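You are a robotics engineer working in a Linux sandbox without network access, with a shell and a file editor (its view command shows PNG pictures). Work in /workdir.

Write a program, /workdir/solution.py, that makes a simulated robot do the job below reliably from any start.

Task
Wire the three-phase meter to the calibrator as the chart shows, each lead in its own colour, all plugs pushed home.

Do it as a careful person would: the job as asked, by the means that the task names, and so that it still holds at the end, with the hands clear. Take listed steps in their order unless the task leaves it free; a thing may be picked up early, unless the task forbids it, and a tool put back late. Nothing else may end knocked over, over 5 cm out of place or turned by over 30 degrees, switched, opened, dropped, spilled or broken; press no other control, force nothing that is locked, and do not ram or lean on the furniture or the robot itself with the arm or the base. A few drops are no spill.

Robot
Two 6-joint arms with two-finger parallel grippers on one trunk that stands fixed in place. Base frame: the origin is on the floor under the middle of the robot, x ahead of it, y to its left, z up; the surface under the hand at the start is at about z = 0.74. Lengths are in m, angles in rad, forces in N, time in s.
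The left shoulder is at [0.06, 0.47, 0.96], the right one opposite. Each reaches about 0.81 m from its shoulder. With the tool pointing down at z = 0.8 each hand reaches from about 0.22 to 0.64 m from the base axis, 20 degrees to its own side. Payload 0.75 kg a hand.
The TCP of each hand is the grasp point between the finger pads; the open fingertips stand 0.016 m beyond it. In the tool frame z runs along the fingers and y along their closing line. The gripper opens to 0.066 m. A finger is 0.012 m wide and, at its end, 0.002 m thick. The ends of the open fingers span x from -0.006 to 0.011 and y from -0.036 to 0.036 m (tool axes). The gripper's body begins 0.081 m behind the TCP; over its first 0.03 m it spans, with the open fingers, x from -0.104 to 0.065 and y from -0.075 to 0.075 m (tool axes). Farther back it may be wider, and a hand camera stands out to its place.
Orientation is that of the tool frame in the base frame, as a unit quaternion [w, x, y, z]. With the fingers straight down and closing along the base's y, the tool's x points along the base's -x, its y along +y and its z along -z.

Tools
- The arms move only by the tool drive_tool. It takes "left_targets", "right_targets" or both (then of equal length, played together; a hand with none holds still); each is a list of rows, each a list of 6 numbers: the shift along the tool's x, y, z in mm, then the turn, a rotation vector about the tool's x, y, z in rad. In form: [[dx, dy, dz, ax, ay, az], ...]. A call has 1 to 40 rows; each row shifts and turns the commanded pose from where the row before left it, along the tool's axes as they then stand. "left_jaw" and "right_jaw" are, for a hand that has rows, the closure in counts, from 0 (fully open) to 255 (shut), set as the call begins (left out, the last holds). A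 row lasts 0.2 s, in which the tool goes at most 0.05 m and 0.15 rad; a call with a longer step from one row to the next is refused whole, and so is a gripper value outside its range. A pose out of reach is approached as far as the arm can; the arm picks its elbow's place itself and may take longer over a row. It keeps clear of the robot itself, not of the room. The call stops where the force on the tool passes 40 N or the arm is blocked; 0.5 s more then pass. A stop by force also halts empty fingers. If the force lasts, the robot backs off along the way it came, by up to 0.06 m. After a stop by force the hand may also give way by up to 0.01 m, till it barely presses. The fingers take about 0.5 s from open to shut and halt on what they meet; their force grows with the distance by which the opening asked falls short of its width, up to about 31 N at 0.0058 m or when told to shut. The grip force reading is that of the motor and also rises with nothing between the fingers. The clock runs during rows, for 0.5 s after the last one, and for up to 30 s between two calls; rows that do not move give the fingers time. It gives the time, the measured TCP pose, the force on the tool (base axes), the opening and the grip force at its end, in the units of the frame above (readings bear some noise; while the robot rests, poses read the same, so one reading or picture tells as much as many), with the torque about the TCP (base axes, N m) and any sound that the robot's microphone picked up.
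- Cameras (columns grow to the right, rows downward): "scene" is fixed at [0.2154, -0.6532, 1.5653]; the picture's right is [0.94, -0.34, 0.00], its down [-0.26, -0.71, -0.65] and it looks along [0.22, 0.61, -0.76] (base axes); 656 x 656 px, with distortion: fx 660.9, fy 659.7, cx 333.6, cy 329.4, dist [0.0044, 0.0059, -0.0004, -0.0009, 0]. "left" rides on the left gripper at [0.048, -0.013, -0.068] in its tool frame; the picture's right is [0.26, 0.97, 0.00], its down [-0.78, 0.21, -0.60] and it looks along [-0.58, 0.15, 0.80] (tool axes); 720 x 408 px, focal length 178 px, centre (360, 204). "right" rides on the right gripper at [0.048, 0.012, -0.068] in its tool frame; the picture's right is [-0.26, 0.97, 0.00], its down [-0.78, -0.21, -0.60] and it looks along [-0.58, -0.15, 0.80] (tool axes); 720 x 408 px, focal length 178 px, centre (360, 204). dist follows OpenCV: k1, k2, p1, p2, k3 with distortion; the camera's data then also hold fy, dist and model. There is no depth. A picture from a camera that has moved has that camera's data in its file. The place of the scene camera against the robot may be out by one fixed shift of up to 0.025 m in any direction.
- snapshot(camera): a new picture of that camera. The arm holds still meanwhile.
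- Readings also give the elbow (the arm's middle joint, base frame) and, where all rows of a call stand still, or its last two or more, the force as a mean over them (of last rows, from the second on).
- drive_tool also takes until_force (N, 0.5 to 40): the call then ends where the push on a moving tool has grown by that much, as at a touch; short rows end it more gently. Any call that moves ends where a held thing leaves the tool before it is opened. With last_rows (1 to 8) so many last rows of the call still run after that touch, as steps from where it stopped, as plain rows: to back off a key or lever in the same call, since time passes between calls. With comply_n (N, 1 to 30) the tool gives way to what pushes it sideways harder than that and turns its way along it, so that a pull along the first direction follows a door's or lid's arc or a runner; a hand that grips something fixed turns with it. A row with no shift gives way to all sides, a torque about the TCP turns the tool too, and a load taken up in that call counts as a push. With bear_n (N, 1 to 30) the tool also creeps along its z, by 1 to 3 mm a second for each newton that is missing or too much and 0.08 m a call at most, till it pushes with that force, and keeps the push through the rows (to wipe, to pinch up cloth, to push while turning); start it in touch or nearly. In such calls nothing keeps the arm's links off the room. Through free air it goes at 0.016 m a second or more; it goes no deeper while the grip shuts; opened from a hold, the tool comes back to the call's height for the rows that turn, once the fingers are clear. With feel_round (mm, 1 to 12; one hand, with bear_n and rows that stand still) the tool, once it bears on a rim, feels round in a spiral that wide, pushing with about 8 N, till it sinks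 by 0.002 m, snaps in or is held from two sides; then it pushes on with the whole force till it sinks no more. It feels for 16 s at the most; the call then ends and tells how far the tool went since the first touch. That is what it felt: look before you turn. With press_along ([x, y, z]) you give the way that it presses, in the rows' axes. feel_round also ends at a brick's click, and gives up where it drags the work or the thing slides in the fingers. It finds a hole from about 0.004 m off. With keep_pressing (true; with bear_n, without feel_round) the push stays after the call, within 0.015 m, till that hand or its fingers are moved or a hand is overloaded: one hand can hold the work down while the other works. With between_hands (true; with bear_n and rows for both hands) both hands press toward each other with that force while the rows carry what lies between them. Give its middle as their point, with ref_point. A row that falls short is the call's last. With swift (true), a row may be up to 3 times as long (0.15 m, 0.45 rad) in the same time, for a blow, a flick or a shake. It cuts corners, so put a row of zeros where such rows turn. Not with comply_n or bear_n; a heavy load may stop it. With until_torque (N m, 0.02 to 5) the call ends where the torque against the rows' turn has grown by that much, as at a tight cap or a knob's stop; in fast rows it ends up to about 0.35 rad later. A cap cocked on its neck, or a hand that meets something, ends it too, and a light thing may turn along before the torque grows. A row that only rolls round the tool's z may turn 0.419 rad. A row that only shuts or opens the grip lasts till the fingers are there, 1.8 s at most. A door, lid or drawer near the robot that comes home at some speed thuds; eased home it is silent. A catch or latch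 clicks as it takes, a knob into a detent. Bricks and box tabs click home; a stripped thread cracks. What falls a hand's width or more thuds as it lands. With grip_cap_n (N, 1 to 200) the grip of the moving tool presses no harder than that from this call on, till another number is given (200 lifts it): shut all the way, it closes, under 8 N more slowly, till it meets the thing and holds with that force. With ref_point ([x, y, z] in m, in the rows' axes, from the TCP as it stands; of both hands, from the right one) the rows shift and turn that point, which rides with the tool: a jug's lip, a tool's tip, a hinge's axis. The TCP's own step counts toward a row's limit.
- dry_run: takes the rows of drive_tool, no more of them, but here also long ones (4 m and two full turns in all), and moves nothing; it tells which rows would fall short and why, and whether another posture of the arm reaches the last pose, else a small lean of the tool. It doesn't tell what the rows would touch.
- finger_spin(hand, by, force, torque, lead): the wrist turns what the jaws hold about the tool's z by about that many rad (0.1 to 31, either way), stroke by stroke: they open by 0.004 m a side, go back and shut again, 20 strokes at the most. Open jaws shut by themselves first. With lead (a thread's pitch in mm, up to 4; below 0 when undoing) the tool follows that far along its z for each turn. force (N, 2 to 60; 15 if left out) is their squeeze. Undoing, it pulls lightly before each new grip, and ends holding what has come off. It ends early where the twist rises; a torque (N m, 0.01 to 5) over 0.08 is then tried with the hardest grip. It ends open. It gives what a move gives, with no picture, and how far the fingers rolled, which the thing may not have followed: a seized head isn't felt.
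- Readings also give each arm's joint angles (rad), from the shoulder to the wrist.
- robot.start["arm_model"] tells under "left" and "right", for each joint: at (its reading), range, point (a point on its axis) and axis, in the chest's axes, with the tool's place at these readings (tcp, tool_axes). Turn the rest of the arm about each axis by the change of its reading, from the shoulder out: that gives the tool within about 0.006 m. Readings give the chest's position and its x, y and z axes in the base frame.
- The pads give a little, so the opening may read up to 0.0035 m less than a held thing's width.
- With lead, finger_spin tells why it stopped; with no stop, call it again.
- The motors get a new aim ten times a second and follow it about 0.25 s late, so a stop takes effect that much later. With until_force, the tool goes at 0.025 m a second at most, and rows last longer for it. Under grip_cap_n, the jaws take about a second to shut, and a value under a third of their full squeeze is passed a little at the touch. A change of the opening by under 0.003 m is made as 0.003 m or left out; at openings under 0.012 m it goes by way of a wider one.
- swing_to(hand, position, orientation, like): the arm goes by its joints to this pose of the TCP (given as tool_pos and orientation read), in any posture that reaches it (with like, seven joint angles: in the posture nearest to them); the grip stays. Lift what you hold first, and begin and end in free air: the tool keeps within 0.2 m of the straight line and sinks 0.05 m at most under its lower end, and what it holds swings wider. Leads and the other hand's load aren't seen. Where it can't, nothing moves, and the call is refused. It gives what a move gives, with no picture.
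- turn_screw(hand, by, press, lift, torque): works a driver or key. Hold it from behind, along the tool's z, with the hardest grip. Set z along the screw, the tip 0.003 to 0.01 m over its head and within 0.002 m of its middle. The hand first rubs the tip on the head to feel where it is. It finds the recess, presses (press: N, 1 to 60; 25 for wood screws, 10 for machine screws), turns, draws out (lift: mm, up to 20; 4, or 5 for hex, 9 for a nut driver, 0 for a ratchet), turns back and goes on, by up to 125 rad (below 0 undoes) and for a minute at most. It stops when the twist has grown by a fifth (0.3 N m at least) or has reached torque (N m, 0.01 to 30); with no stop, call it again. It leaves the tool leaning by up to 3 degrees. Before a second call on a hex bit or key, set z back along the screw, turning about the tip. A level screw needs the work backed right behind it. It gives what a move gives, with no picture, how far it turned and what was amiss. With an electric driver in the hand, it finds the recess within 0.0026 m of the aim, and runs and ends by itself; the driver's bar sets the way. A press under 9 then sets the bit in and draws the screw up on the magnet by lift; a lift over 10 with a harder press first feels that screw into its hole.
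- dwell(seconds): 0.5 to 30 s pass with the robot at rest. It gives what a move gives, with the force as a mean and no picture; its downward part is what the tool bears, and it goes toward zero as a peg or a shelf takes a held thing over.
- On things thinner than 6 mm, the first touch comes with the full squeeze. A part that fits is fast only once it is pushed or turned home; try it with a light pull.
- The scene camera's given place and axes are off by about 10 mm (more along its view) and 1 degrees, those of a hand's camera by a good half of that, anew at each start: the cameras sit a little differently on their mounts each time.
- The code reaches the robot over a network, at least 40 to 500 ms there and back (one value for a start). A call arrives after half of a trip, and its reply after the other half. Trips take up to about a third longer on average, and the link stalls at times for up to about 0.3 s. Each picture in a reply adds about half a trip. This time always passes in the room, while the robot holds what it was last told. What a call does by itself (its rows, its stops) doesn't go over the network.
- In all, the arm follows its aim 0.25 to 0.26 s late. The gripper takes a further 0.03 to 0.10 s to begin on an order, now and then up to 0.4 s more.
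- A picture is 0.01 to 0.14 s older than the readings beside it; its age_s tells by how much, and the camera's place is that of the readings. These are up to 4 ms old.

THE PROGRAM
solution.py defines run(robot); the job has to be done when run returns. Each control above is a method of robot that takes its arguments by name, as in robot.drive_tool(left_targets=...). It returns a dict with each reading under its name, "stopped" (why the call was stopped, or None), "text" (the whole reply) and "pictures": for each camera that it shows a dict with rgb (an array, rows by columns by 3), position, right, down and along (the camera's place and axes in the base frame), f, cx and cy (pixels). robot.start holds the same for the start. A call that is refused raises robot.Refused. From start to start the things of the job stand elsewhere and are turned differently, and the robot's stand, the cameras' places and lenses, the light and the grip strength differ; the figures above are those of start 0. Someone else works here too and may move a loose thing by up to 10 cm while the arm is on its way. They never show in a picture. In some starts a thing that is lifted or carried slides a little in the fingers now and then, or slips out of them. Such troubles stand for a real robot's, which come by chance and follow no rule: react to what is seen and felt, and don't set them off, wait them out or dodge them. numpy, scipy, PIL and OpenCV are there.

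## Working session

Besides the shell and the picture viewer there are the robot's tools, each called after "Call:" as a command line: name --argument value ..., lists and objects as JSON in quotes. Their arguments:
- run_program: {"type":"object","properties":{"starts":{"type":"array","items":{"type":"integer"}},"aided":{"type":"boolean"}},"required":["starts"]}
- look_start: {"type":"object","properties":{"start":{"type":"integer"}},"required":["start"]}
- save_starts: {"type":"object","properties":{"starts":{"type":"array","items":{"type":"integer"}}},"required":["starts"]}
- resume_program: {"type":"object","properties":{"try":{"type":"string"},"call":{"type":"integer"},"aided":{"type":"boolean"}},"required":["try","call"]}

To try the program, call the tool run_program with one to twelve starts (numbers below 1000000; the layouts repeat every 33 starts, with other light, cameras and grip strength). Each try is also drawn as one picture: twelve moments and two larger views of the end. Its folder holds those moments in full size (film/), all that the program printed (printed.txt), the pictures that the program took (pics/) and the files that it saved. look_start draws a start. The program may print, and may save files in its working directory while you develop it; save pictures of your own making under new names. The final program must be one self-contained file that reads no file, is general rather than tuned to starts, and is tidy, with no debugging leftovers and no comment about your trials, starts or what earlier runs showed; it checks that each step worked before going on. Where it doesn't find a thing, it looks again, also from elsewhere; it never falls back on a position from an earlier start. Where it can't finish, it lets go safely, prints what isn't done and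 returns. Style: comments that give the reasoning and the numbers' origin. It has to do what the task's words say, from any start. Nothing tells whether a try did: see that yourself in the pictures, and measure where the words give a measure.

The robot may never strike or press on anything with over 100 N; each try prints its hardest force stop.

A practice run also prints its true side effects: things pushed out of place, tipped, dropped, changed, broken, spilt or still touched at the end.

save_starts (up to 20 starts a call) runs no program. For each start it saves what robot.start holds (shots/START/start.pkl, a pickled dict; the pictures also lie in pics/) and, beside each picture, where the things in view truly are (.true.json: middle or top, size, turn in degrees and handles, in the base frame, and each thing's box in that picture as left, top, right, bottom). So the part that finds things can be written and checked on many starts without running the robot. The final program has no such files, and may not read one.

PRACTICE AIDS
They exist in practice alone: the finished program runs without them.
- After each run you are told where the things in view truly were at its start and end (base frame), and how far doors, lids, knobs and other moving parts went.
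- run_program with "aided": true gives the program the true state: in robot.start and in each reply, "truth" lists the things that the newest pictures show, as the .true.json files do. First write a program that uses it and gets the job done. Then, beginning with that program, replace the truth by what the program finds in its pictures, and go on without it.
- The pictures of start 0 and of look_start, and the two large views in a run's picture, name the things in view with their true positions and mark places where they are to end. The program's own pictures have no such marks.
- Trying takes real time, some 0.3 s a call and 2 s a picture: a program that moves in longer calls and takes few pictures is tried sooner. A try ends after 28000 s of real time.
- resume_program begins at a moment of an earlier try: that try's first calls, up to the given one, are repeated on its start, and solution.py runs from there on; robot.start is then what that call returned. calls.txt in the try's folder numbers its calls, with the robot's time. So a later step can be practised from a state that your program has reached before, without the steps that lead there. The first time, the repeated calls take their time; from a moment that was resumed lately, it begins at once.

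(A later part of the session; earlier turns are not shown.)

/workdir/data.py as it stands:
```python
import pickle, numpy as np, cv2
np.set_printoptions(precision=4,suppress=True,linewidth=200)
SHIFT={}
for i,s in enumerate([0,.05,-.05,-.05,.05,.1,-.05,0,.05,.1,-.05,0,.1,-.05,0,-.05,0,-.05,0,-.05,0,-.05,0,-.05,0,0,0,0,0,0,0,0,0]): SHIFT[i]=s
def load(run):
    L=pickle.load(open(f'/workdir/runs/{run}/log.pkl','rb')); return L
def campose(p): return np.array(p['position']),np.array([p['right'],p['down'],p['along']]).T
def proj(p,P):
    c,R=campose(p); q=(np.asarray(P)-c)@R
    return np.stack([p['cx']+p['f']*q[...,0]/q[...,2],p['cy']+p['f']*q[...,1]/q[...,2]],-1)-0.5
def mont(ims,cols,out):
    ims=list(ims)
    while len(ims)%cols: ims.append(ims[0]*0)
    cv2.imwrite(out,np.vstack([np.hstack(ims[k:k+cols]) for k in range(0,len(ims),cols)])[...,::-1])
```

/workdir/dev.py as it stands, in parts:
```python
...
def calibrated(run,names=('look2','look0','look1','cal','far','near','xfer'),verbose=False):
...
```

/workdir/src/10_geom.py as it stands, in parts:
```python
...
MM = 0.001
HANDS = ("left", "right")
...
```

```bash
cd /workdir && cat src/10_geom.py src/20_shot.py
```

```text
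import itertools

import cv2
import numpy as np
from scipy.optimize import least_squares, linear_sum_assignment
from scipy.spatial import ConvexHull
from scipy.spatial.transform import Rotation

MM = 0.001
HANDS = ("left", "right")
SIDE = {"left": 1, "right": -1}
UP = np.array([0.0, 0.0, 1.0])
OPEN = 66 * MM


class Trouble(Exception):
    """A step that didn't work out."""


# ------------------------------------------------------------------ geometry

def turn(vector):
    return Rotation.from_rotvec(vector).as_matrix()


def turn_of(matrix):
    return Rotation.from_matrix(matrix).as_rotvec()


def frame(position=(0, 0, 0), axes=np.eye(3)):
    T = np.eye(4)
    T[:3, :3], T[:3, 3] = axes, position
    return T


def inverse(T):
    return frame(-T[:3, :3].T @ T[:3, 3], T[:3, :3].T)


def nudge(T, d):
    """T shifted by d[:3] and turned by d[3:], both in its own axes."""
    return T @ frame(d[:3], turn(d[3:]))


def apply(T, points):
    return np.asarray(points) @ T[:3, :3].T + T[:3, 3]


def heading(T):
    return np.arctan2(T[1, 0], T[0, 0])


def wrap(angle):
    return (angle + np.pi) % (2 * np.pi) - np.pi


def solve(misfit, spread, x=None, rounds=10, doubt=3.0):
    """Least squares for unknowns that are expected within about spread of zero.

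    misfit is in units of its noise; beyond doubt a measurement loses its say (Cauchy weights)."""
    spread = np.asarray(spread, float)
    x = np.zeros(len(spread)) if x is None else np.array(x, float)
    for _ in range(rounds):
        r = misfit(x)
        J = np.array([(misfit(x + 1e-3 * d) - r) / 1e-3 for d in np.diag(spread)])
        weighted = J / (1 + (r / doubt) ** 2)
        step = -np.linalg.solve(weighted @ J.T + np.eye(len(x)), weighted @ r + x / spread)
        x += step * spread
        if np.abs(step).max() < 0.01:
            break
    return x


# ---------------------------------------------------------------- the fingers
# Tool axes, y counted from the finger's face; fitted to the fingers' outlines in the hand cameras.

WEDGE = MM * np.array([[-2.85, 0, 16], [8.65, 0, 16], [-2, 1.5, 16], [6.9, 1.5, 16],
                       [-18.2, 4.2, -27], [20, 4.2, -27], [-13, 20.5, -27], [15.5, 20.5, -27]])
KNUCKLE = np.vstack([WEDGE[4:], MM * np.array(
    [[x, y, z] for x, z in ((23, -42), (28, -48), (28.5, -54), (24, -59), (20, -62), (-29, -62))
     for y in (3, 22.5)])])
CARRIAGE = MM * np.array(list(itertools.product((-29, 21), (0, 24), (-58, -90))))


def finger_solids(gap, parts=(WEDGE, KNUCKLE, CARRIAGE)):
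    return [(part + [0, gap / 2, 0]) * [1, side, 1] for side in (1, -1) for part in parts]


def crosses(planes, origin, points):
    """Whether the line of sight from origin to each point passes through a convex solid."""
    along = (points - origin) @ planes[:, :3].T
    along = np.where(np.abs(along) < 1e-12, 1e-12, along)
    t = -(planes[:, :3] @ origin + planes[:, 3]) / along
    enter = np.maximum(np.where(along < 0, t, 0).max(-1), 0)
    return enter < np.minimum(np.where(along > 0, t, 1).min(-1), 1)


def faces(solid):
    return np.unique(ConvexHull(solid).equations.round(7), axis=0)


# ------------------------------------------------------------------- pictures

def sample(image, uv):
    """Bilinear samples of an image at any array of pixel positions."""
    flat = np.clip(np.nan_to_num(uv.reshape(-1, 2)), -5000, 5000).astype(np.float32)
    padded = np.vstack([flat, np.zeros((512 - len(flat) % 512, 2), np.float32)])
    out = cv2.remap(image, padded.reshape(-1, 512, 2), None, cv2.INTER_LINEAR,
                    borderMode=cv2.BORDER_REPLICATE)
    return out.reshape((-1,) + image.shape[2:])[:len(flat)].reshape(uv.shape[:-1] + image.shape[2:])


def find_edges(image, uv, normal, reach):
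    """Along each normal, how many pixels off the image rises most steeply, and by how much."""
    s = np.arange(-reach - 1.5, reach + 1.51, 0.5)
    line = uv[:, None] + s[None, :, None] * normal[:, None]
    across = (normal[:, ::-1] * [1, -1])[:, None]
    profile = sum(sample(image, line + k * across) for k in (-1, 0, 1)) / 3
    rise, s = profile[:, 4:] - profile[:, :-4], s[2:-2]
    k = np.clip(np.argmax(rise * np.exp(-0.5 * (s / (1.2 * reach)) ** 2), 1), 1, len(s) - 2)
    a, b, c = (rise[np.arange(len(k)), k + d] for d in (-1, 0, 1))
    return s[k] + 0.5 * np.clip(0.5 * (a - c) / np.minimum(a - 2 * b + c, -1e-6), -1, 1), b


def peak(score):
    """Row and column of the highest score, to a fraction of a cell."""
    i, j = np.unravel_index(np.argmax(score), score.shape)
    if not (0 < i < score.shape[0] - 1 and 0 < j < score.shape[1] - 1):
        return None
    return np.array([k + 0.5 * (a - c) / min(a - 2 * b + c, -1e-9)
                     for k, (a, b, c) in ((i, score[i - 1:i + 2, j]), (j, score[i, j - 1:j + 2]))])


class Shot:
    """A hand camera's picture, with the joint angles and the finger gap that it was taken at."""

    def __init__(self, picture, arm, joints):
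        self.rgb = picture["rgb"].astype(np.float32)
        self.f = picture["f"]
        self.middle = np.array([picture["cx"], picture["cy"]]) - 0.5
        self.arm, self.joints, self.gap = arm, joints, arm.gap
        self.fingers = [faces(solid) for solid in finger_solids(self.gap)]
        self.locate()

    def locate(self):
        self.hand, self.mount = self.arm.pose(self.joints), self.arm.mount()

    @property
    def camera(self):
        return self.hand @ self.mount

    def pixels(self, points, camera=None):
        q = apply(inverse(self.camera if camera is None else camera), points)
        return self.middle + self.f * q[..., :2] / np.maximum(q[..., 2:], 1e-4)

    def rays(self, uv):
        d = (np.asarray(uv) - self.middle) / self.f
        return np.concatenate([d, np.ones(d.shape[:-1] + (1,))], -1) @ self.camera[:3, :3].T

    def inside(self, uv):
        return ((uv > 3) & (uv < np.array(self.rgb.shape[1::-1]) - 4)).all(-1)

    def visible(self, points, margin=0.0):
        """Points in the picture that no finger, grown by margin, hides."""
        local = apply(inverse(self.hand), points)
        seen = self.inside(self.pixels(points))
        for planes in self.fingers:
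            seen &= ~crosses(planes - [0, 0, 0, margin], self.mount[:3, 3], local)
        return seen

    def outline(self, solids, spacing):
        """Points on the outline of a union of convex solids, their outward normals in the
        picture, and the solid and the two corners that each comes from."""
        hulls = []
        for solid in solids:
            uv = self.pixels(solid)
            order = cv2.convexHull(uv.astype(np.float32), returnPoints=False)[:, 0]
            edge = uv[np.roll(order, -1)] - uv[order]
            length = np.maximum(np.linalg.norm(edge, axis=1), 1e-9)
            normal = edge[:, ::-1] * [1, -1] / length[:, None]
            normal *= np.sign(((uv[order] - uv.mean(0)) * normal).sum(1))[:, None]
            hulls.append((order, uv[order], length, normal))
        found = []
        for k, (solid, (order, _, length, normal)) in enumerate(zip(solids, hulls)):
            run = np.r_[0, np.cumsum(length)]
            at = np.arange(spacing / 2, run[-1], spacing)
            e = np.searchsorted(run, at) - 1
            t = ((at - run[e]) / length[e])[:, None]
            i, j = order[e], np.roll(order, -1)[e]
            points = solid[i] * (1 - t) + solid[j] * t
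            beside = self.pixels(points) + normal[e]
            free = np.ones(len(at), bool)
            for other, (_, corners, _, normals) in enumerate(hulls):
                if other != k:
                    free &= (beside @ normals.T - (corners * normals).sum(1)).max(1) > 0
            found.append(np.c_[points, normal[e], np.full(len(at), k), i, j][free])
        found = np.vstack(found)
        return found[:, :3], found[:, 3:5], found[:, 5:].astype(int)


def find_fingers(arm, shots):
    """Sets the camera's place on the hand from the outline of the dark fingertips, and returns
    the misfit of that outline, in pixels, as a function of the camera's pose on the hand."""
    images = [np.log(shot.rgb.mean(2) + 30) for shot in shots]

    def tips(shot):
        shot.locate()
        solids = [apply(shot.hand, s) for s in finger_solids(shot.gap, [WEDGE])]
        points, normal, source = shot.outline(solids, 4)
        keep = (source[:, 1:].min(1) < 4) & shot.inside(shot.pixels(points))
        return apply(inverse(shot.hand), points[keep]), normal[keep]

    def misfit(mount):
        return np.concatenate([((shot.pixels(points, mount) - uv) * normal).sum(1)
                               for shot, points, normal, uv in seen])

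    # The mount is off by about 6 mm: try shifts of up to three times that.
    shifts = MM * np.array(list(itertools.product(np.arange(-18, 19, 2), repeat=3)))
    contrast = np.zeros(len(shifts))
    arm.errors[12:] = 0
    for shot, image in zip(shots, images):
        points, normal = (a[::2] for a in tips(shot))
        uv = shot.pixels(points - shifts[:, None], arm.nominal)
        soft = cv2.GaussianBlur(image, (0, 0), 2)
        contrast += (sample(soft, uv + 3 * normal) - sample(soft, uv - 3 * normal)).mean(1)
    arm.errors[12:15] = arm.nominal[:3, :3].T @ shifts[np.argmax(contrast)]
    for reach in (6, 4, 2, 2):
        seen = []
        for shot, image in zip(shots, images):
            points, normal = tips(shot)
            uv = shot.pixels(points, shot.mount)
            offset, rise = find_edges(image, uv, normal, reach)
            ok = rise > 0.15
            seen.append((shot, points[ok], normal[ok], (uv + offset[:, None] * normal)[ok]))
        arm.errors[12:] = solve(lambda d: misfit(nudge(arm.nominal, d)) / (reach / 2),
                                arm.SPREAD[12:], arm.errors[12:], doubt=0.5)
    if (np.abs(misfit(arm.mount())) < 0.7).sum() < 60:
        raise Trouble(f"the {arm.name} camera doesn't show the fingertips clearly")
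    return misfit
```

```bash
cd /workdir && cat src/30_arm.py
```

```text
# ------------------------------------------------------------- arm kinematics

MOVING = [0, 1, 3, 4, 5, 6]     # the readings list seven joints; the third is fixed


class Chain:
    """Kinematics of one arm from robot.start["arm_model"]."""

    def __init__(self, model, chest):
        self.at = np.array(model["at"])[MOVING]
        self.limits = np.array(model["range"])[MOVING]
        self.points = apply(chest, np.array(model["point"])[MOVING])
        axes = np.array(model["axis"])[MOVING] @ chest[:3, :3].T
        self.axes = axes / np.linalg.norm(axes, axis=1)[:, None]
        self.skew = np.array([np.cross(np.eye(3), axis) for axis in self.axes])
        self.tool = chest @ frame(model["tcp"], turn(turn_of(np.array(model["tool_axes"]).T)))

    def forward(self, q, jacobian=False):
        a = (q - self.at)[:, None, None]
        turns = np.eye(3) + np.sin(a) * self.skew + (1 - np.cos(a)) * self.skew @ self.skew
        R, t, axes, points = np.eye(3), np.zeros(3), [], []
        for axis, point, Q in zip(self.axes, self.points, turns):
            axes.append(R @ axis)
            points.append(R @ point + t)
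            R, t = R @ Q, t + R @ (point - Q @ point)
        T = frame(t, R) @ self.tool
        if not jacobian:
            return T
        return T, np.vstack([np.cross(axes, T[:3, 3] - points).T, np.transpose(axes)])

    def joints(self, target, q):
        """The joint angles nearest to q that give this pose, and whether they truly do."""
        q = np.array(q, float)
        for _ in range(40):
            T, J = self.forward(q, True)
            error = np.r_[target[:3, 3] - T[:3, 3], turn_of(target[:3, :3] @ T[:3, :3].T)]
            if np.abs(error).max() < 1e-5:
                return q, bool(((q > self.limits[:, 0]) & (q < self.limits[:, 1])).all())
            step = np.linalg.solve(J.T @ J + 1e-5 * np.eye(6), J.T @ error)
            q += step / max(1, np.abs(step).max() / 0.3)
        return q, False


class Arm:
    """One arm with its camera. All poses are true ones, in the room, unless called read."""

    # Expected sizes of what the readings don't tell: the joints' zeros, the place of the arm's
    # foot, the place of the hand on its flange and the pose of the camera on the hand.
    SPREAD = np.r_[0.02, 0.01, 0.01, [0.04] * 3, [5 * MM] * 3, [MM] * 3, [6 * MM] * 3, [0.009] * 3]
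    # How far each joint's aim must lead before friction lets it move (rad, measured, rounded down).
    PLAY = np.array([4.5, 12, 6, 2, 2, 4]) * 1e-3

    def __init__(self, robot, name):
        self.robot, self.name, self.side = robot, name, SIDE[name]
        start = robot.start
        self.chain = Chain(start["arm_model"][name],
                           frame(start["chest position"], np.array(start["chest axes"]).T))
        self.errors = np.zeros(len(self.SPREAD))
        self.sag = np.zeros(6)          # where the joints rest, friction aside, against their aim
        self.lead = np.zeros(6)
        self.take(start)
        self.aim = self.read
        self.nominal = inverse(self.read) @ camera_frame(start["pictures"][name])

    def take(self, reply):
        w, x, y, z = reply[self.name + "_orientation"]
        self.read = frame(reply[self.name + "_tool_pos"], Rotation.from_quat([x, y, z, w]).as_matrix())
        self.q = self.chain.joints(self.read, np.array(reply[self.name + "_joint angles"])[MOVING])[0]
        self.gap = reply[self.name + "_grip_width"]
        self.force = np.array(reply.get(self.name + "_mean force", reply[self.name + "_wrist_force"]))

    def pose(self, q=None, errors=None):
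        e = self.errors if errors is None else errors
        return frame(e[6:9]) @ self.chain.forward((self.q if q is None else q) + e[:6]) @ frame(e[9:12])

    def mount(self, errors=None):
        return nudge(self.nominal, (self.errors if errors is None else errors)[12:])

    def joints_for(self, pose, near=None):
        e = self.errors
        q, reached = self.chain.joints(frame(-e[6:9]) @ pose @ frame(-e[9:12]),
                                       (self.q if near is None else near) + e[:6])
        return q - e[:6], reached

    def look(self):
        return self.shot(self.robot.snapshot(camera=self.name)["pictures"][self.name])

    def shot(self, picture):
        q = self.chain.joints(camera_frame(picture) @ inverse(self.nominal), self.q)[0]
        return Shot(picture, self, q)

    def drive(self, aims, gap=None):
        """Lead the arm's aim through these joint angles, one row each, and set the fingers."""
        jaw = {} if gap is None else {self.name + "_jaw": int(round(255 * (1 - gap / OPEN)))}
        for first in range(0, len(aims), 40):
            poses = [self.aim] + [self.chain.forward(q) for q in aims[first:first + 40]]
            steps = [inverse(a) @ b for a, b in zip(poses, poses[1:])]
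            rows = [np.r_[T[:3, 3] / MM, turn_of(T[:3, :3])].tolist() for T in steps]
            reply = self.robot.drive_tool(**{self.name + "_targets": rows}, **jaw)
            self.take(reply)
            self.aim, self.q_aim = poses[-1], aims[first:first + 40][-1]
            if reply["stopped"]:
                self.aim, self.q_aim = self.read, self.q     # a stop drops the rest of the aim
                raise Trouble(f"the {self.name} arm was stopped: {reply['stopped']}")

    def move(self, *poses, gap=None, stride=30 * MM, learn=True):
        """Go in straight lines through these poses, at most stride a row, and end slowly, since
        a quick stop overshoots. Each joint's aim leads by its play in the way that it turns."""
        path = [self.q]
        for pose in straight([self.pose(), *poses], stride):
            q, reached = self.joints_for(pose, path[-1])
            if not reached or np.abs(q - path[-1]).max() > 0.6:
                raise Trouble(f"the {self.name} arm can't reach {pose[:3, 3].round(3)}")
            path.append(q)
        path = np.array(path)
        aims = []
        for before, q in zip(path, path[1:]):
            self.lead = np.clip(self.lead + (q - before) / 0.004, -1, 1)
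            aims.append(q + self.lead * self.PLAY - self.sag)
        self.drive(aims, gap)
        if learn:
            self.sag += 0.45 * (self.q - path[-1])      # under half, as the aim jitters by a millimetre

    def settle(self, pose, within, **options):
        """Move to a pose and correct till the fingertips are that near it."""
        for _ in range(5):
            self.move(pose, stride=5 * MM, **options)
            if np.linalg.norm((self.pose() - pose)[:3, 3]) < within:
                break


def camera_frame(picture):
    axes = np.array([picture["right"], picture["down"], picture["along"]]).T
    return frame(picture["position"], turn(turn_of(axes)))


def straight(poses, stride):
    """Poses a row apart along straight lines; a turn of 1 rad counts as 0.25 m. The rows
    shrink toward the end by halves, down to 2.5 mm."""
    steps = [(b[:3, 3] - a[:3, 3], turn_of(b[:3, :3] @ a[:3, :3].T)) for a, b in zip(poses, poses[1:])]
    run = np.cumsum([0] + [max(np.linalg.norm(d), 0.25 * np.linalg.norm(w), 1e-6) for d, w in steps])
    left, row = [0.0], 2.5 * MM
    while left[-1] + row < run[-1]:
        left.append(left[-1] + row)
        row = min(2 * row, stride)
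    for s in run[-1] - np.array(left[::-1]):
        k = min(np.searchsorted(run, s), len(steps)) - 1
        t = (s - run[k]) / (run[k + 1] - run[k])
        yield frame(poses[k][:3, 3] + t * steps[k][0], turn(t * steps[k][1]) @ poses[k][:3, :3])


def hand_at(position, tilt=0.0, yaw=0.0, roll=0.0):
    """A hand pose: fingers down, tipped forward by tilt, rolled about the way ahead, then
    turned about the vertical (degrees)."""
    axes = Rotation.from_euler("ZXY", [yaw, roll, -tilt], degrees=True).as_matrix()
    return frame(position, axes @ np.diag([-1.0, 1.0, -1.0]))
```

```bash
cd /workdir && cat src/40_rings.py; ls src; cat mont.py zoom.py
```

```text
# ---------------------------------------------------------------- the sockets
# A unit's frame: origin amid its socket row, x into the unit, y to the left, z up.
# Sizes as measured on the units.

PITCH, RING, HOLE = 32 * MM, 8 * MM, 2.3 * MM
SOCKETS = np.array([[0, (2.5 - k) * PITCH, 0] for k in range(6)])
SOCKET_HEIGHT = 36.5 * MM       # over the mat
TABLE = 0.74                    # roughly, as the robot's description gives it
CALIBRATOR, METER = 0, 1


def find_rows(shot):
    """Rows of six socket rings in a picture: (whether the panel is light, their pixels)."""
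    # Seen by a level camera that looks along x, rings on an upright panel are circles.
    focal = 200.0
    y, z = np.meshgrid(np.arange(420, -420, -1) / focal, np.arange(20, -230, -1) / focal)
    uv = shot.pixels(shot.camera[:3, 3] + np.stack([np.ones_like(y), y, z], -1))
    level = cv2.GaussianBlur(sample(shot.rgb, uv), (0, 0), 0.7)
    gx, gy = (cv2.Sobel(level, cv2.CV_32F, *d) / 8 for d in ((1, 0), (0, 1)))
    # Edge directions as doubled angles, so that dark-on-light and light-on-dark count alike.
    weight = shot.inside(uv) / ((gx * gx + gy * gy).sum(2) + 15)
    cos2, sin2 = (gx * gx - gy * gy).sum(2) * weight, 2 * (gx * gy).sum(2) * weight
    radii, scores = 5 * 1.12 ** np.arange(9), []
    for radius in radii:
        dy, dx = np.mgrid[-16:17, -16:17]
        r, phi = np.hypot(dx, dy), np.arctan2(dy, dx)
        rim, hole = (np.exp(-0.5 * ((r - a) / 0.8) ** 2) * (r > 0) for a in (radius, radius * HOLE / RING))
        kernel = 0.65 * rim / rim.sum() + 0.35 * hole / hole.sum()
        scores.append(cv2.filter2D(cos2, -1, kernel * np.cos(2 * phi))
                      + cv2.filter2D(sin2, -1, kernel * np.sin(2 * phi)))
    score, size = np.max(scores, 0), radii[np.argmax(scores, 0)]
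    rows, cols = np.nonzero((score > 0.25) & (score == cv2.dilate(score, np.ones((11, 11)))))
    spots, sizes = np.c_[cols, rows].astype(float), size[rows, cols]
    found = []
    for a, b in itertools.permutations(range(len(spots)), 2):
        step = spots[b] - spots[a]
        if abs(step[1]) > 0.25 * step[0] or not 0.7 < step[0] / sizes[a] * RING / PITCH < 1.4:
            continue
        row = [a, b]
        while len(row) < 6:
            step = spots[row[-1]] - spots[row[-2]]
            miss = np.linalg.norm((spots - spots[row[-1]] - step) * [1, 1.5], axis=1)
            if miss.min() > 0.14 * step[0]:
                break
            row.append(int(np.argmin(miss)))
        if len(row) == 6:
            between = sample(level, (spots[row[1:]] + spots[row[:-1]]) / 2).mean()
            ring = sample(level, spots[row] + sizes[row, None] * [0, 0.65]).mean()
            found.append((score[rows[row], cols[row]].mean(), between > ring, uv[rows[row], cols[row]]))
    return [(bool(light), uv) for _, light, uv in sorted(found, key=lambda row: -row[0])]


def measure_ring(shot, socket, reach):
    """The pixel of a socket's middle, sought within reach of its frame, and how clear it is.

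    The panel is redrawn as seen from the front. Round the true middle the colours fall into
    concentric zones, so the share of their variance that such zones explain peaks there."""
    cell = 0.5 * MM
    half, span = 21, int(reach / cell) + 1
    y, z = np.meshgrid(*[np.arange(half + span, -half - span - 1, -1) * cell] * 2)
    points = apply(socket, np.stack([0 * y, y, z], -1))
    seen = shot.visible(points, 0.7 * MM).astype(np.float32)
    if seen.sum() < 300:
        return None, 0.0
    patch = sample(shot.rgb, shot.pixels(points))
    patch = (patch - patch[seen > 0].mean(0)) * seen[..., None]
    r = np.hypot(*np.mgrid[-half:half + 1, -half:half + 1]) * cell
    bounds = [-MM, HOLE - 0.5 * MM, HOLE + 0.3 * MM, 3.6 * MM, RING - 1.3 * MM, RING - 0.4 * MM,
              RING + 0.4 * MM, RING + 1.2 * MM, 10.4 * MM]
    discs = [np.clip((b - r) / cell + 0.5, 0, 1).astype(np.float32) for b in bounds]

    def sums(image, kernel):
        return cv2.filter2D(image, -1, kernel)[half:-half, half:-half]

    count, explained = sums(seen, discs[-1]) + 1e-3, 0
    for inner, outer in zip(discs, discs[1:]):
        explained = explained + (sums(patch, outer - inner) ** 2).sum(2) / (sums(seen, outer - inner) + 1)
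    mean = (sums(patch, discs[-1]) ** 2).sum(2) / count
    share = (explained - mean) / (sums((patch ** 2).sum(2), discs[-1]) - mean + 30 * count)
    share *= count > 0.6 * discs[-1].sum()
    best = peak(share)
    if best is None or count[tuple(best.round().astype(int))] < 0.66 * discs[-1].sum():
        return None, 0.0
    dz, dy = (span - best) * cell
    return shot.pixels(apply(socket, [0, dy, dz])), float(share.max())


class Bench:
    """Where the two units stand. Their socket rings also serve to calibrate the arms: the
    readings are up to 25 mm off, but by the same joint and camera errors all through the job."""

    def __init__(self):
        self.places = {}        # unit: x, y, z, heading
        self.rings = {}         # shot: units, socket numbers and pixels of the rings in it
        self.fingers = {}       # arm: what find_fingers gave

    def unit(self, unit, place=None):
        place = self.places[unit] if place is None else place
        return frame(place[:3], turn([0, 0, place[3]]))

    def socket(self, unit, number):
        return self.unit(unit) @ frame(SOCKETS[number])

    @property
    def mat(self):
        return np.mean([place[2] for place in self.places.values()]) - SOCKET_HEIGHT

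    def discover(self, shot):
        """Takes note of the socket rows in a picture; tells whether there were any."""
        found = {}
        for light, uv in find_rows(shot):
            ahead = shot.camera[:3, 3] + 0.2 * shot.rays(uv.mean(0))

            def misfit(d):
                return (shot.pixels(apply(self.unit(None, np.r_[ahead, 0] + d), SOCKETS)) - uv).ravel()

            d = solve(misfit, [0.2, 0.2, 0.2, 0.3], doubt=30)
            # The chart's dots form rows too, but higher up and about twice as far apart.
            place = np.r_[ahead, 0] + d
            if abs(place[2] - TABLE - SOCKET_HEIGHT) < 45 * MM and np.abs(misfit(d)).max() < 5:
                unit = CALIBRATOR if light else METER
                found.setdefault(unit, uv)
                self.places.setdefault(unit, place)
        if found:
            self.rings[shot] = (np.repeat(list(found), 6), np.tile(range(6), len(found)),
                                np.vstack(list(found.values())))
        return bool(found)

    def measure(self, shot, reach):
        """Takes note of the rings within reach of where the picture should show them."""
        found = []
        for unit, number in itertools.product(self.places, range(6)):
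            socket = self.socket(unit, number)
            eye = apply(inverse(socket), shot.camera[:3, 3])
            # A ring that is far off or seen at a glancing angle is under three pixels wide.
            if -eye[0] / (eye @ eye) * shot.f * RING > 3 and shot.visible(socket[None, :3, 3])[0]:
                uv, clear = measure_ring(shot, socket, reach)
                if clear > 0.55:
                    found.append((unit, number, uv))
        self.rings.pop(shot, None)
        if found:
            self.rings[shot] = tuple(np.array(column) for column in zip(*found))

    def adjust(self):
        """Fits the arms' errors and the units' places to all rings and fingertips seen."""
        arms, units = list(self.fingers), list(self.places)
        size = len(Arm.SPREAD)

        def unpack(x):
            errors = dict(zip(arms, x[:size * len(arms)].reshape(-1, size)))
            return errors, {u: self.places[u] + d for u, d in zip(units, x[size * len(arms):].reshape(-1, 4))}

        def ring_misfits(errors, places):
            points = np.zeros((2, 6, 3))
            for unit in units:
                points[unit] = apply(self.unit(unit, places[unit]), SOCKETS)
            mounts = {arm: arm.mount(errors[arm]) for arm in arms}
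            return [(shot.pixels(points[unit, number], shot.arm.pose(shot.joints, errors[shot.arm])
                                 @ mounts[shot.arm]) - uv).ravel()
                    for shot, (unit, number, uv) in self.rings.items()]

        def misfit(x):
            errors, places = unpack(x)
            # Rings are good to 0.3 px; the fingers' edge points share the errors of their model.
            return np.concatenate([r / 0.3 for r in ring_misfits(errors, places)]
                                  + [self.fingers[arm](arm.mount(errors[arm])) / 1.0 for arm in arms])

        x = np.r_[np.ravel([arm.errors for arm in arms]), np.zeros(4 * len(units))]
        spread = np.r_[np.tile(Arm.SPREAD, len(arms)), np.tile([0.1, 0.1, 0.1, 0.3], len(units))]
        errors, self.places = unpack(solve(misfit, spread, x, rounds=12))
        for arm in arms:
            arm.errors = errors[arm]
        for shot in self.rings:
            shot.locate()
        return dict(zip(self.rings, ring_misfits(errors, self.places)))
10_geom.py
20_shot.py
30_arm.py
40_rings.py
import sys, cv2, numpy as np
# usage: mont.py out cols scale rot files...
out,cols,sc,rot=sys.argv[1],int(sys.argv[2]),float(sys.argv[3]),int(sys.argv[4])
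ims=[]
for f in sys.argv[5:]:
    im=cv2.imread(f)
    if rot and im.shape[0]==408: im=im[::-1,::-1].copy()
    im=cv2.resize(im,None,fx=sc,fy=sc,interpolation=cv2.INTER_CUBIC if sc>1 else cv2.INTER_AREA)
    cv2.putText(im,f.split('/')[-1],(3,14),0,0.5,(0,255,255),1)
    ims.append(im)
H=max(i.shape[0] for i in ims);W=max(i.shape[1] for i in ims)
ims=[cv2.copyMakeBorder(i,0,H-i.shape[0],0,W-i.shape[1],0) for i in ims]
while len(ims)%cols: ims.append(ims[0]*0)
cv2.imwrite(out,np.vstack([np.hstack(ims[k:k+cols]) for k in range(0,len(ims),cols)]))
import sys, cv2, numpy as np
# usage: zoom.py out cols scale x0 y0 x1 y1 files... (coords in the upright (180 deg turned) hand picture)
out,cols,sc=sys.argv[1],int(sys.argv[2]),float(sys.argv[3])
x0,y0,x1,y1=map(int,sys.argv[4:8])
ims=[]
for f in sys.argv[8:]:
    im=cv2.imread(f)
    if im.shape[0]==408: im=im[::-1,::-1]
    im=cv2.resize(im[y0:y1,x0:x1],None,fx=sc,fy=sc,interpolation=cv2.INTER_CUBIC)
    cv2.putText(im,f.split('/')[-1],(3,14),0,0.5,(0,255,255),1)
    ims.append(im)
while len(ims)%cols: ims.append(ims[0]*0)
cv2.imwrite(out,np.vstack([np.hstack(ims[k:k+cols]) for k in range(0,len(ims),cols)]))
```

```bash
cd /workdir && python - <<'E'
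import re
s=open('src/10_geom.py').read()
old=s[s.index('WEDGE = MM'):s.index('KNUCKLE =')]
new='''WEDGE = MM * np.array([[-1.8, 0.13, 15.6], [8.55, 0.13, 16.1], [-2, 1.5, 15.6], [6.9, 1.5, 16.1],
                       [-16.75, 4.2, -27], [20.5, 4.2, -27], [-13, 20.9, -27], [16.55, 20.9, -27]])
'''
s=s.replace(old,new).replace("((23, -42), (28, -48), (28.5, -54), (24, -59), (20, -62), (-29, -62))","((24, -42), (29, -48), (29.5, -54), (25, -59), (21, -62), (-28, -62))")
open('src/10_geom.py','w').write(s)
E
cat > tmp/mk.py <<'E'
import sys; sys.path.insert(0,'/workdir')
from dev import *
for r in sys.argv[1:]:
    arms,shots,B=calibrated(r,verbose=True)
    pickle.dump(({h:arms[h].errors for h in HANDS},B.places),open(f'/workdir/tmp/cal_{r}.pkl','wb'))
    print({k:v.round(4) for k,v in B.places.items()})
E
export OMP_NUM_THREADS=1
(python tmp/mk.py 010_start1 010_start3 010_start5 010_start13 009_start1 > tmp/o1.txt &  python tmp/mk.py 009_start3 009_start5 009_start7 009_start13 009_start20 > tmp/o2.txt; wait); cat tmp/o1.txt tmp/o2.txt; ls runs/010_start1/pics | head -100
```

```text
010_start1 r 60 med 0.20 p90 0.69 fing 0.18 [  2.7 -14.9   0.9  50.9  67.5  -9.3   0.1   0.4  -0.    0.4   0.3   2.1   4.1  -1.9   0.1  10.3   1.6  12.4]
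010_start1 l 62 med 0.08 p90 0.24 fing 0.16 [ 11.8   9.7  -0.6 -18.7  -7.1  75.6  -2.3   1.1   4.6   0.1   0.   -0.4   0.6  -1.4  -6.1   5.3  -2.7  -8.7]
{1: array([ 0.5183, -0.1264,  0.7843, -0.0077]), 0: array([ 0.5202,  0.0835,  0.784 , -0.0086])}
010_start3 r 62 med 0.09 p90 0.26 fing 0.17 [  1.    3.4  -5.7 -49.4   7.4  -1.9   0.    0.1  -0.1  -0.4   0.3  -0.4  -2.9  -6.8  -6.5  -0.2   0.2   1. ]
010_start3 l 39 med 0.06 p90 0.14 fing 0.12 [-3.  -5.6  0.7 17.6 -8.1 -5.9  0.8  0.  -0.4 -0.  -0.7  1.2  3.1  1.4 -4.1 -6.8  0.7  4.5]
{1: array([ 0.5256, -0.2282,  0.7861, -0.0068]), 0: array([ 0.5264, -0.0181,  0.7861, -0.0039])}
010_start5 r 62 med 0.08 p90 0.19 fing 0.20 [ -0.8  -3.    1.1 -19.8 -15.2  32.4   0.   -0.1   0.    0.1   0.1  -1.2  -7.3  -5.2   5.5   4.6   2.9   8.5]
010_start5 l 58 med 0.06 p90 0.15 fing 0.15 [-10.9  -3.8  -1.   24.2  12.8 -35.2   1.2   0.2   0.4  -0.3  -0.3   1.4   0.1   0.3   9.5  -8.7  16.6  -3.5]
{1: array([ 0.5265, -0.0748,  0.7861,  0.003 ]), 0: array([0.5259, 0.1353, 0.7859, 0.0031])}
010_start13 r 55 med 0.09 p90 0.18 fing 0.17 [  0.1   7.2  -8.9 -17.2  25.8  34.9  -0.   -0.   -0.    0.3  -0.3   0.2  -0.4  -3.1  11.2  -6.9   1.8  -5. ]
010_start13 l 39 med 0.11 p90 0.26 fing 0.23 [ 24.4  12.9   4.1 -76.3   7.5   7.2  -1.   -0.4   3.4   0.1  -0.3  -0.2  -4.7   1.   -9.3   3.3   9.4   0.4]
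{1: array([ 0.5208, -0.2223,  0.7811,  0.0073]), 0: array([ 0.5193, -0.0123,  0.7811,  0.007 ])}
009_start1 r 60 med 0.10 p90 0.29 fing 0.17 [-0.4 -2.3 -6.4 51.3 67.4 -6.6 -0.1 -0.1 -0.1  1.1 -0.3  1.7  3.3 -1.9 -0.1 10.  10.  12.1]
009_start1 l 57 med 0.09 p90 0.27 fing 0.12 [ 10.7   5.2   3.8 -17.6  -7.2  75.8  -2.2  -0.    1.5  -0.6  -0.2  -1.1   0.5  -1.7  -6.    2.8  -1.7  -8.3]
{1: array([ 0.5193, -0.1264,  0.7831, -0.0046]), 0: array([ 0.5204,  0.0836,  0.7829, -0.0056])}
009_start3 r 96 med 0.11 p90 0.24 fing 0.16 [  0.4   2.8  -3.6 -49.2   6.7  -1.4  -0.    0.    0.   -0.5   0.4  -0.1  -2.7  -6.7  -6.5   1.1  -1.4   1.2]
009_start3 l 28 med 0.07 p90 0.17 fing 0.17 [-1.9 -2.8  2.1 16.9 -9.1 -0.8  0.8 -0.7  0.  -0.5  0.   0.4  3.1  1.4 -3.7 -4.7  0.5  5.7]
{1: array([ 0.5251, -0.2278,  0.7848, -0.0049]), 0: array([ 0.5259, -0.0178,  0.7849, -0.0039])}
009_start5 r 62 med 0.12 p90 0.29 fing 0.20 [  0.4  -4.9   2.1 -19.1 -15.3  32.7  -0.   -0.    0.1  -0.1   0.3  -1.1  -7.3  -5.2   5.4   3.6   3.    8.6]
009_start5 l 40 med 0.07 p90 0.14 fing 0.15 [ -9.7  -2.2  -3.4  24.2  14.2 -35.6   1.2   1.2   0.9   0.1  -0.7   0.4   0.    0.1  10.   -8.6  17.2  -3.6]
{1: array([ 0.5255, -0.0744,  0.7868,  0.002 ]), 0: array([0.5248, 0.1356, 0.7869, 0.0035])}
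009_start7 r 44 med 0.08 p90 0.36 fing 0.15 [  0.7   0.6   2.   33.6 -36.2  14.2  -0.1   0.   -0.    0.9  -0.2  -0.4   0.1   2.3   4.1   3.7  -9.4   2.4]
009_start7 l 42 med 0.08 p90 0.26 fing 0.16 [ -4.5   3.3   2.1  -2.3 -12.3  14.9  -0.2   0.7  -0.4  -0.4   0.5  -0.8  -1.1  -2.    6.8   0.9  -4.4  12.3]
{0: array([0.5283, 0.0392, 0.7826, 0.0072]), 1: array([ 0.5299, -0.171 ,  0.7827,  0.0083])}
009_start13 r 50 med 0.11 p90 0.31 fing 0.14 [  0.3   6.5  -4.5 -17.1  23.5  40.5  -0.1  -0.    0.   -0.2  -1.   -0.9  -0.5  -3.3  11.4  -8.5   2.9  -5.8]
009_start13 l 30 med 0.07 p90 0.24 fing 0.16 [ 22.7  13.    4.7 -75.9   8.5   5.5  -0.9  -1.9   3.1  -0.1   0.2  -0.3  -4.5   1.  -10.2   1.3   5.6  -0.1]
{1: array([ 0.5204, -0.2228,  0.7813,  0.0035]), 0: array([ 0.5196, -0.0127,  0.7814,  0.0033])}
009_start20 r 50 med 0.10 p90 0.28 fing 0.14 [  0.8   9.   -8.4 -23.5 -36.5  -9.7  -0.1   0.   -0.   -0.2  -0.8  -0.5   0.7   0.1  -0.    5.7  -4.4   0.7]
009_start20 l 46 med 0.13 p90 0.24 fing 0.15 [-17.6  -2.    9.5  46.7 -21.1  33.8   1.9   1.5   0.7  -0.4  -0.8  -0.3   5.1  -0.5  -0.5  -1.4  10.5  -5.6]
{1: array([ 0.5305, -0.1749,  0.7818,  0.0051]), 0: array([0.5296, 0.0352, 0.7817, 0.0044])}
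000_left.json
000_left.png
000_right.json
000_right.png
000_scene.json
000_scene.png
005_right.json
005_right.png
007_right.json
007_right.png
009_right.json
009_right.png
012_right.json
012_right.png
014_right.json
014_right.png
016_right.json
016_right.png
019_right.json
019_right.png
021_right.json
021_right.png
024_right.json
024_right.png
026_right.json
026_right.png
028_right.json
028_right.png
031_right.json
031_right.png
034_right.json
034_right.png
037_right.json
037_right.png
039_right.json
039_right.png
041_right.json
041_right.png
043_right.json
043_right.png
123_left.json
123_left.png
125_left.json
125_left.png
127_left.json
127_left.png
129_left.json
129_left.png
132_left.json
132_left.png
134_left.json
134_left.png
136_left.json
136_left.png
138_left.json
138_left.png
141_left.json
141_left.png
143_left.json
143_left.png
145_left.json
145_left.png
147_left.json
147_left.png
151_left.json
151_left.png
153_left.json
153_left.png
155_left.json
155_left.png
157_left.json
157_left.png
159_left.json
159_left.png
```

View /workdir/start0/pics/000_scene.png

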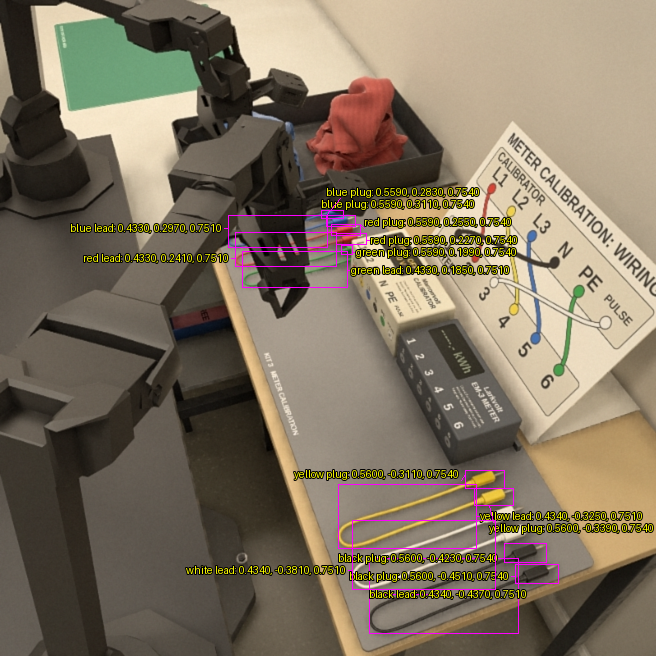

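```bash
cd /workdir && rm -f tmp/a.png && python - <<'E'
from data import *
L=load('010_start1')
print([(i,n,c) for i,(n,c,r) in enumerate(L)])
ims=[]
for n,c,r in L[1:]:
    if n in('look2','chart'): ims.append(r['pictures'][c]['rgb'][::-1,::-1])
mont(ims,2,'tmp/a.png')
E
```

```text
[(0, 'start', None), (1, 'look2', 'right'), (2, 'chart', 'right'), (3, 'cal', 'right'), (4, 'cal', 'right'), (5, 'cal', 'right'), (6, 'cal', 'right'), (7, 'cal', 'right'), (8, 'cal', 'right'), (9, 'cal', 'right'), (10, 'cal', 'right'), (11, 'f100', 'right'), (12, 'top', 'right'), (13, 'top', 'right'), (14, 'top', 'right'), (15, 'f150', 'right'), (16, 'pre', 'right'), (17, 'pre', 'right'), (18, 'look2', 'left'), (19, 'chart', 'left'), (20, 'cal', 'left'), (21, 'cal', 'left'), (22, 'cal', 'left'), (23, 'cal', 'left'), (24, 'cal', 'left'), (25, 'cal', 'left'), (26, 'cal', 'left'), (27, 'cal', 'left'), (28, 'f100', 'left'), (29, 'top', 'left'), (30, 'top', 'left'), (31, 'top', 'left'), (32, 'f150', 'left'), (33, 'pre', 'left'), (34, 'pre', 'left')]
```

View /workdir/tmp/a.png

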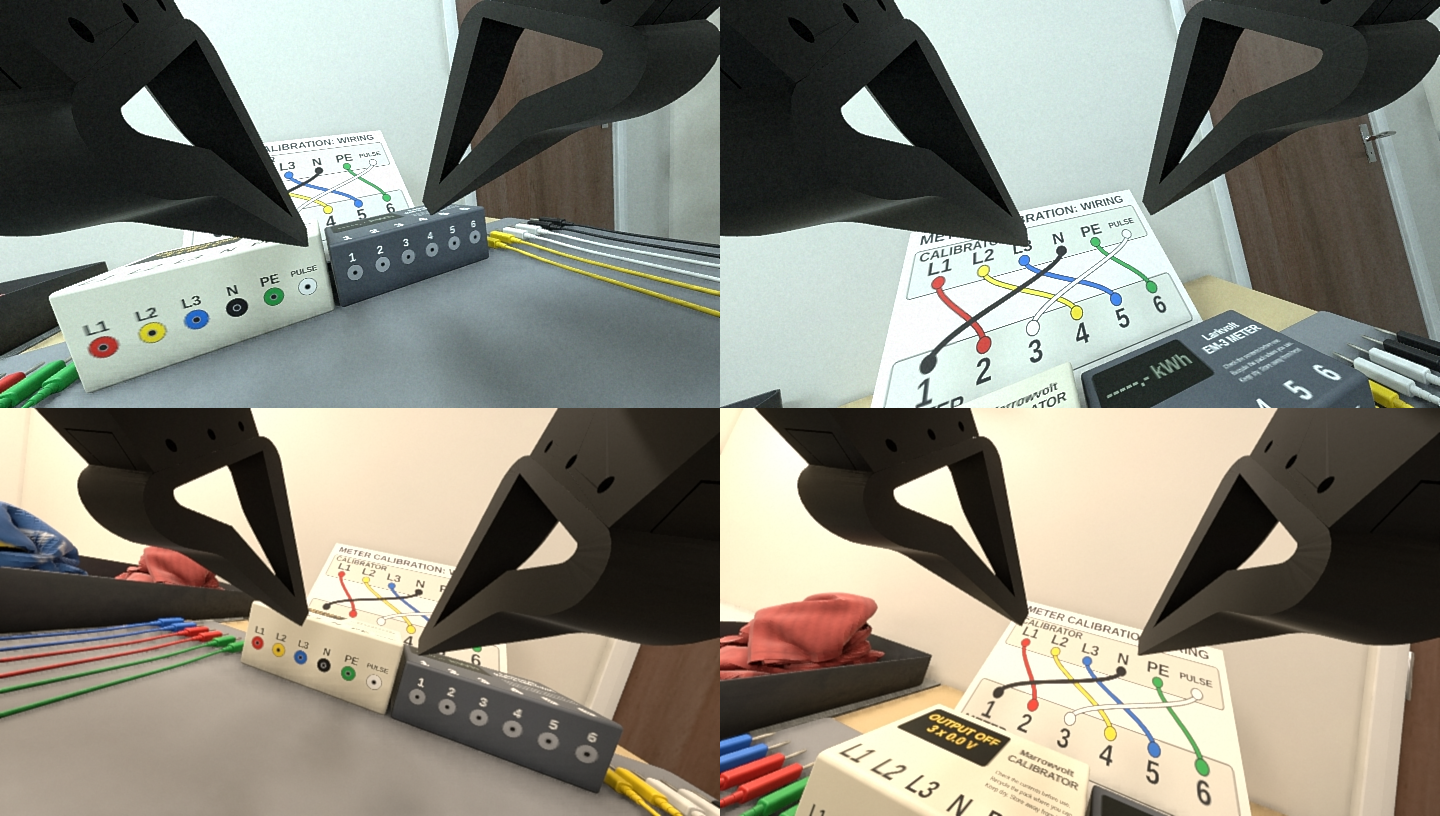

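```bash
cd /workdir && rm -f tmp/a.png && python - <<'E'
from data import *
L=load('010_start1')
ims=[]
for n,c,r in L[1:]:
    if n in('top','pre','f100') : ims.append(r['pictures'][c]['rgb'][::-1,::-1])
mont(ims,3,'tmp/a.png')
im=cv2.imread('tmp/a.png'); cv2.imwrite('tmp/a.png',cv2.resize(im,None,fx=0.85,fy=0.85,interpolation=cv2.INTER_AREA))
E
```

```text
(no output)
```

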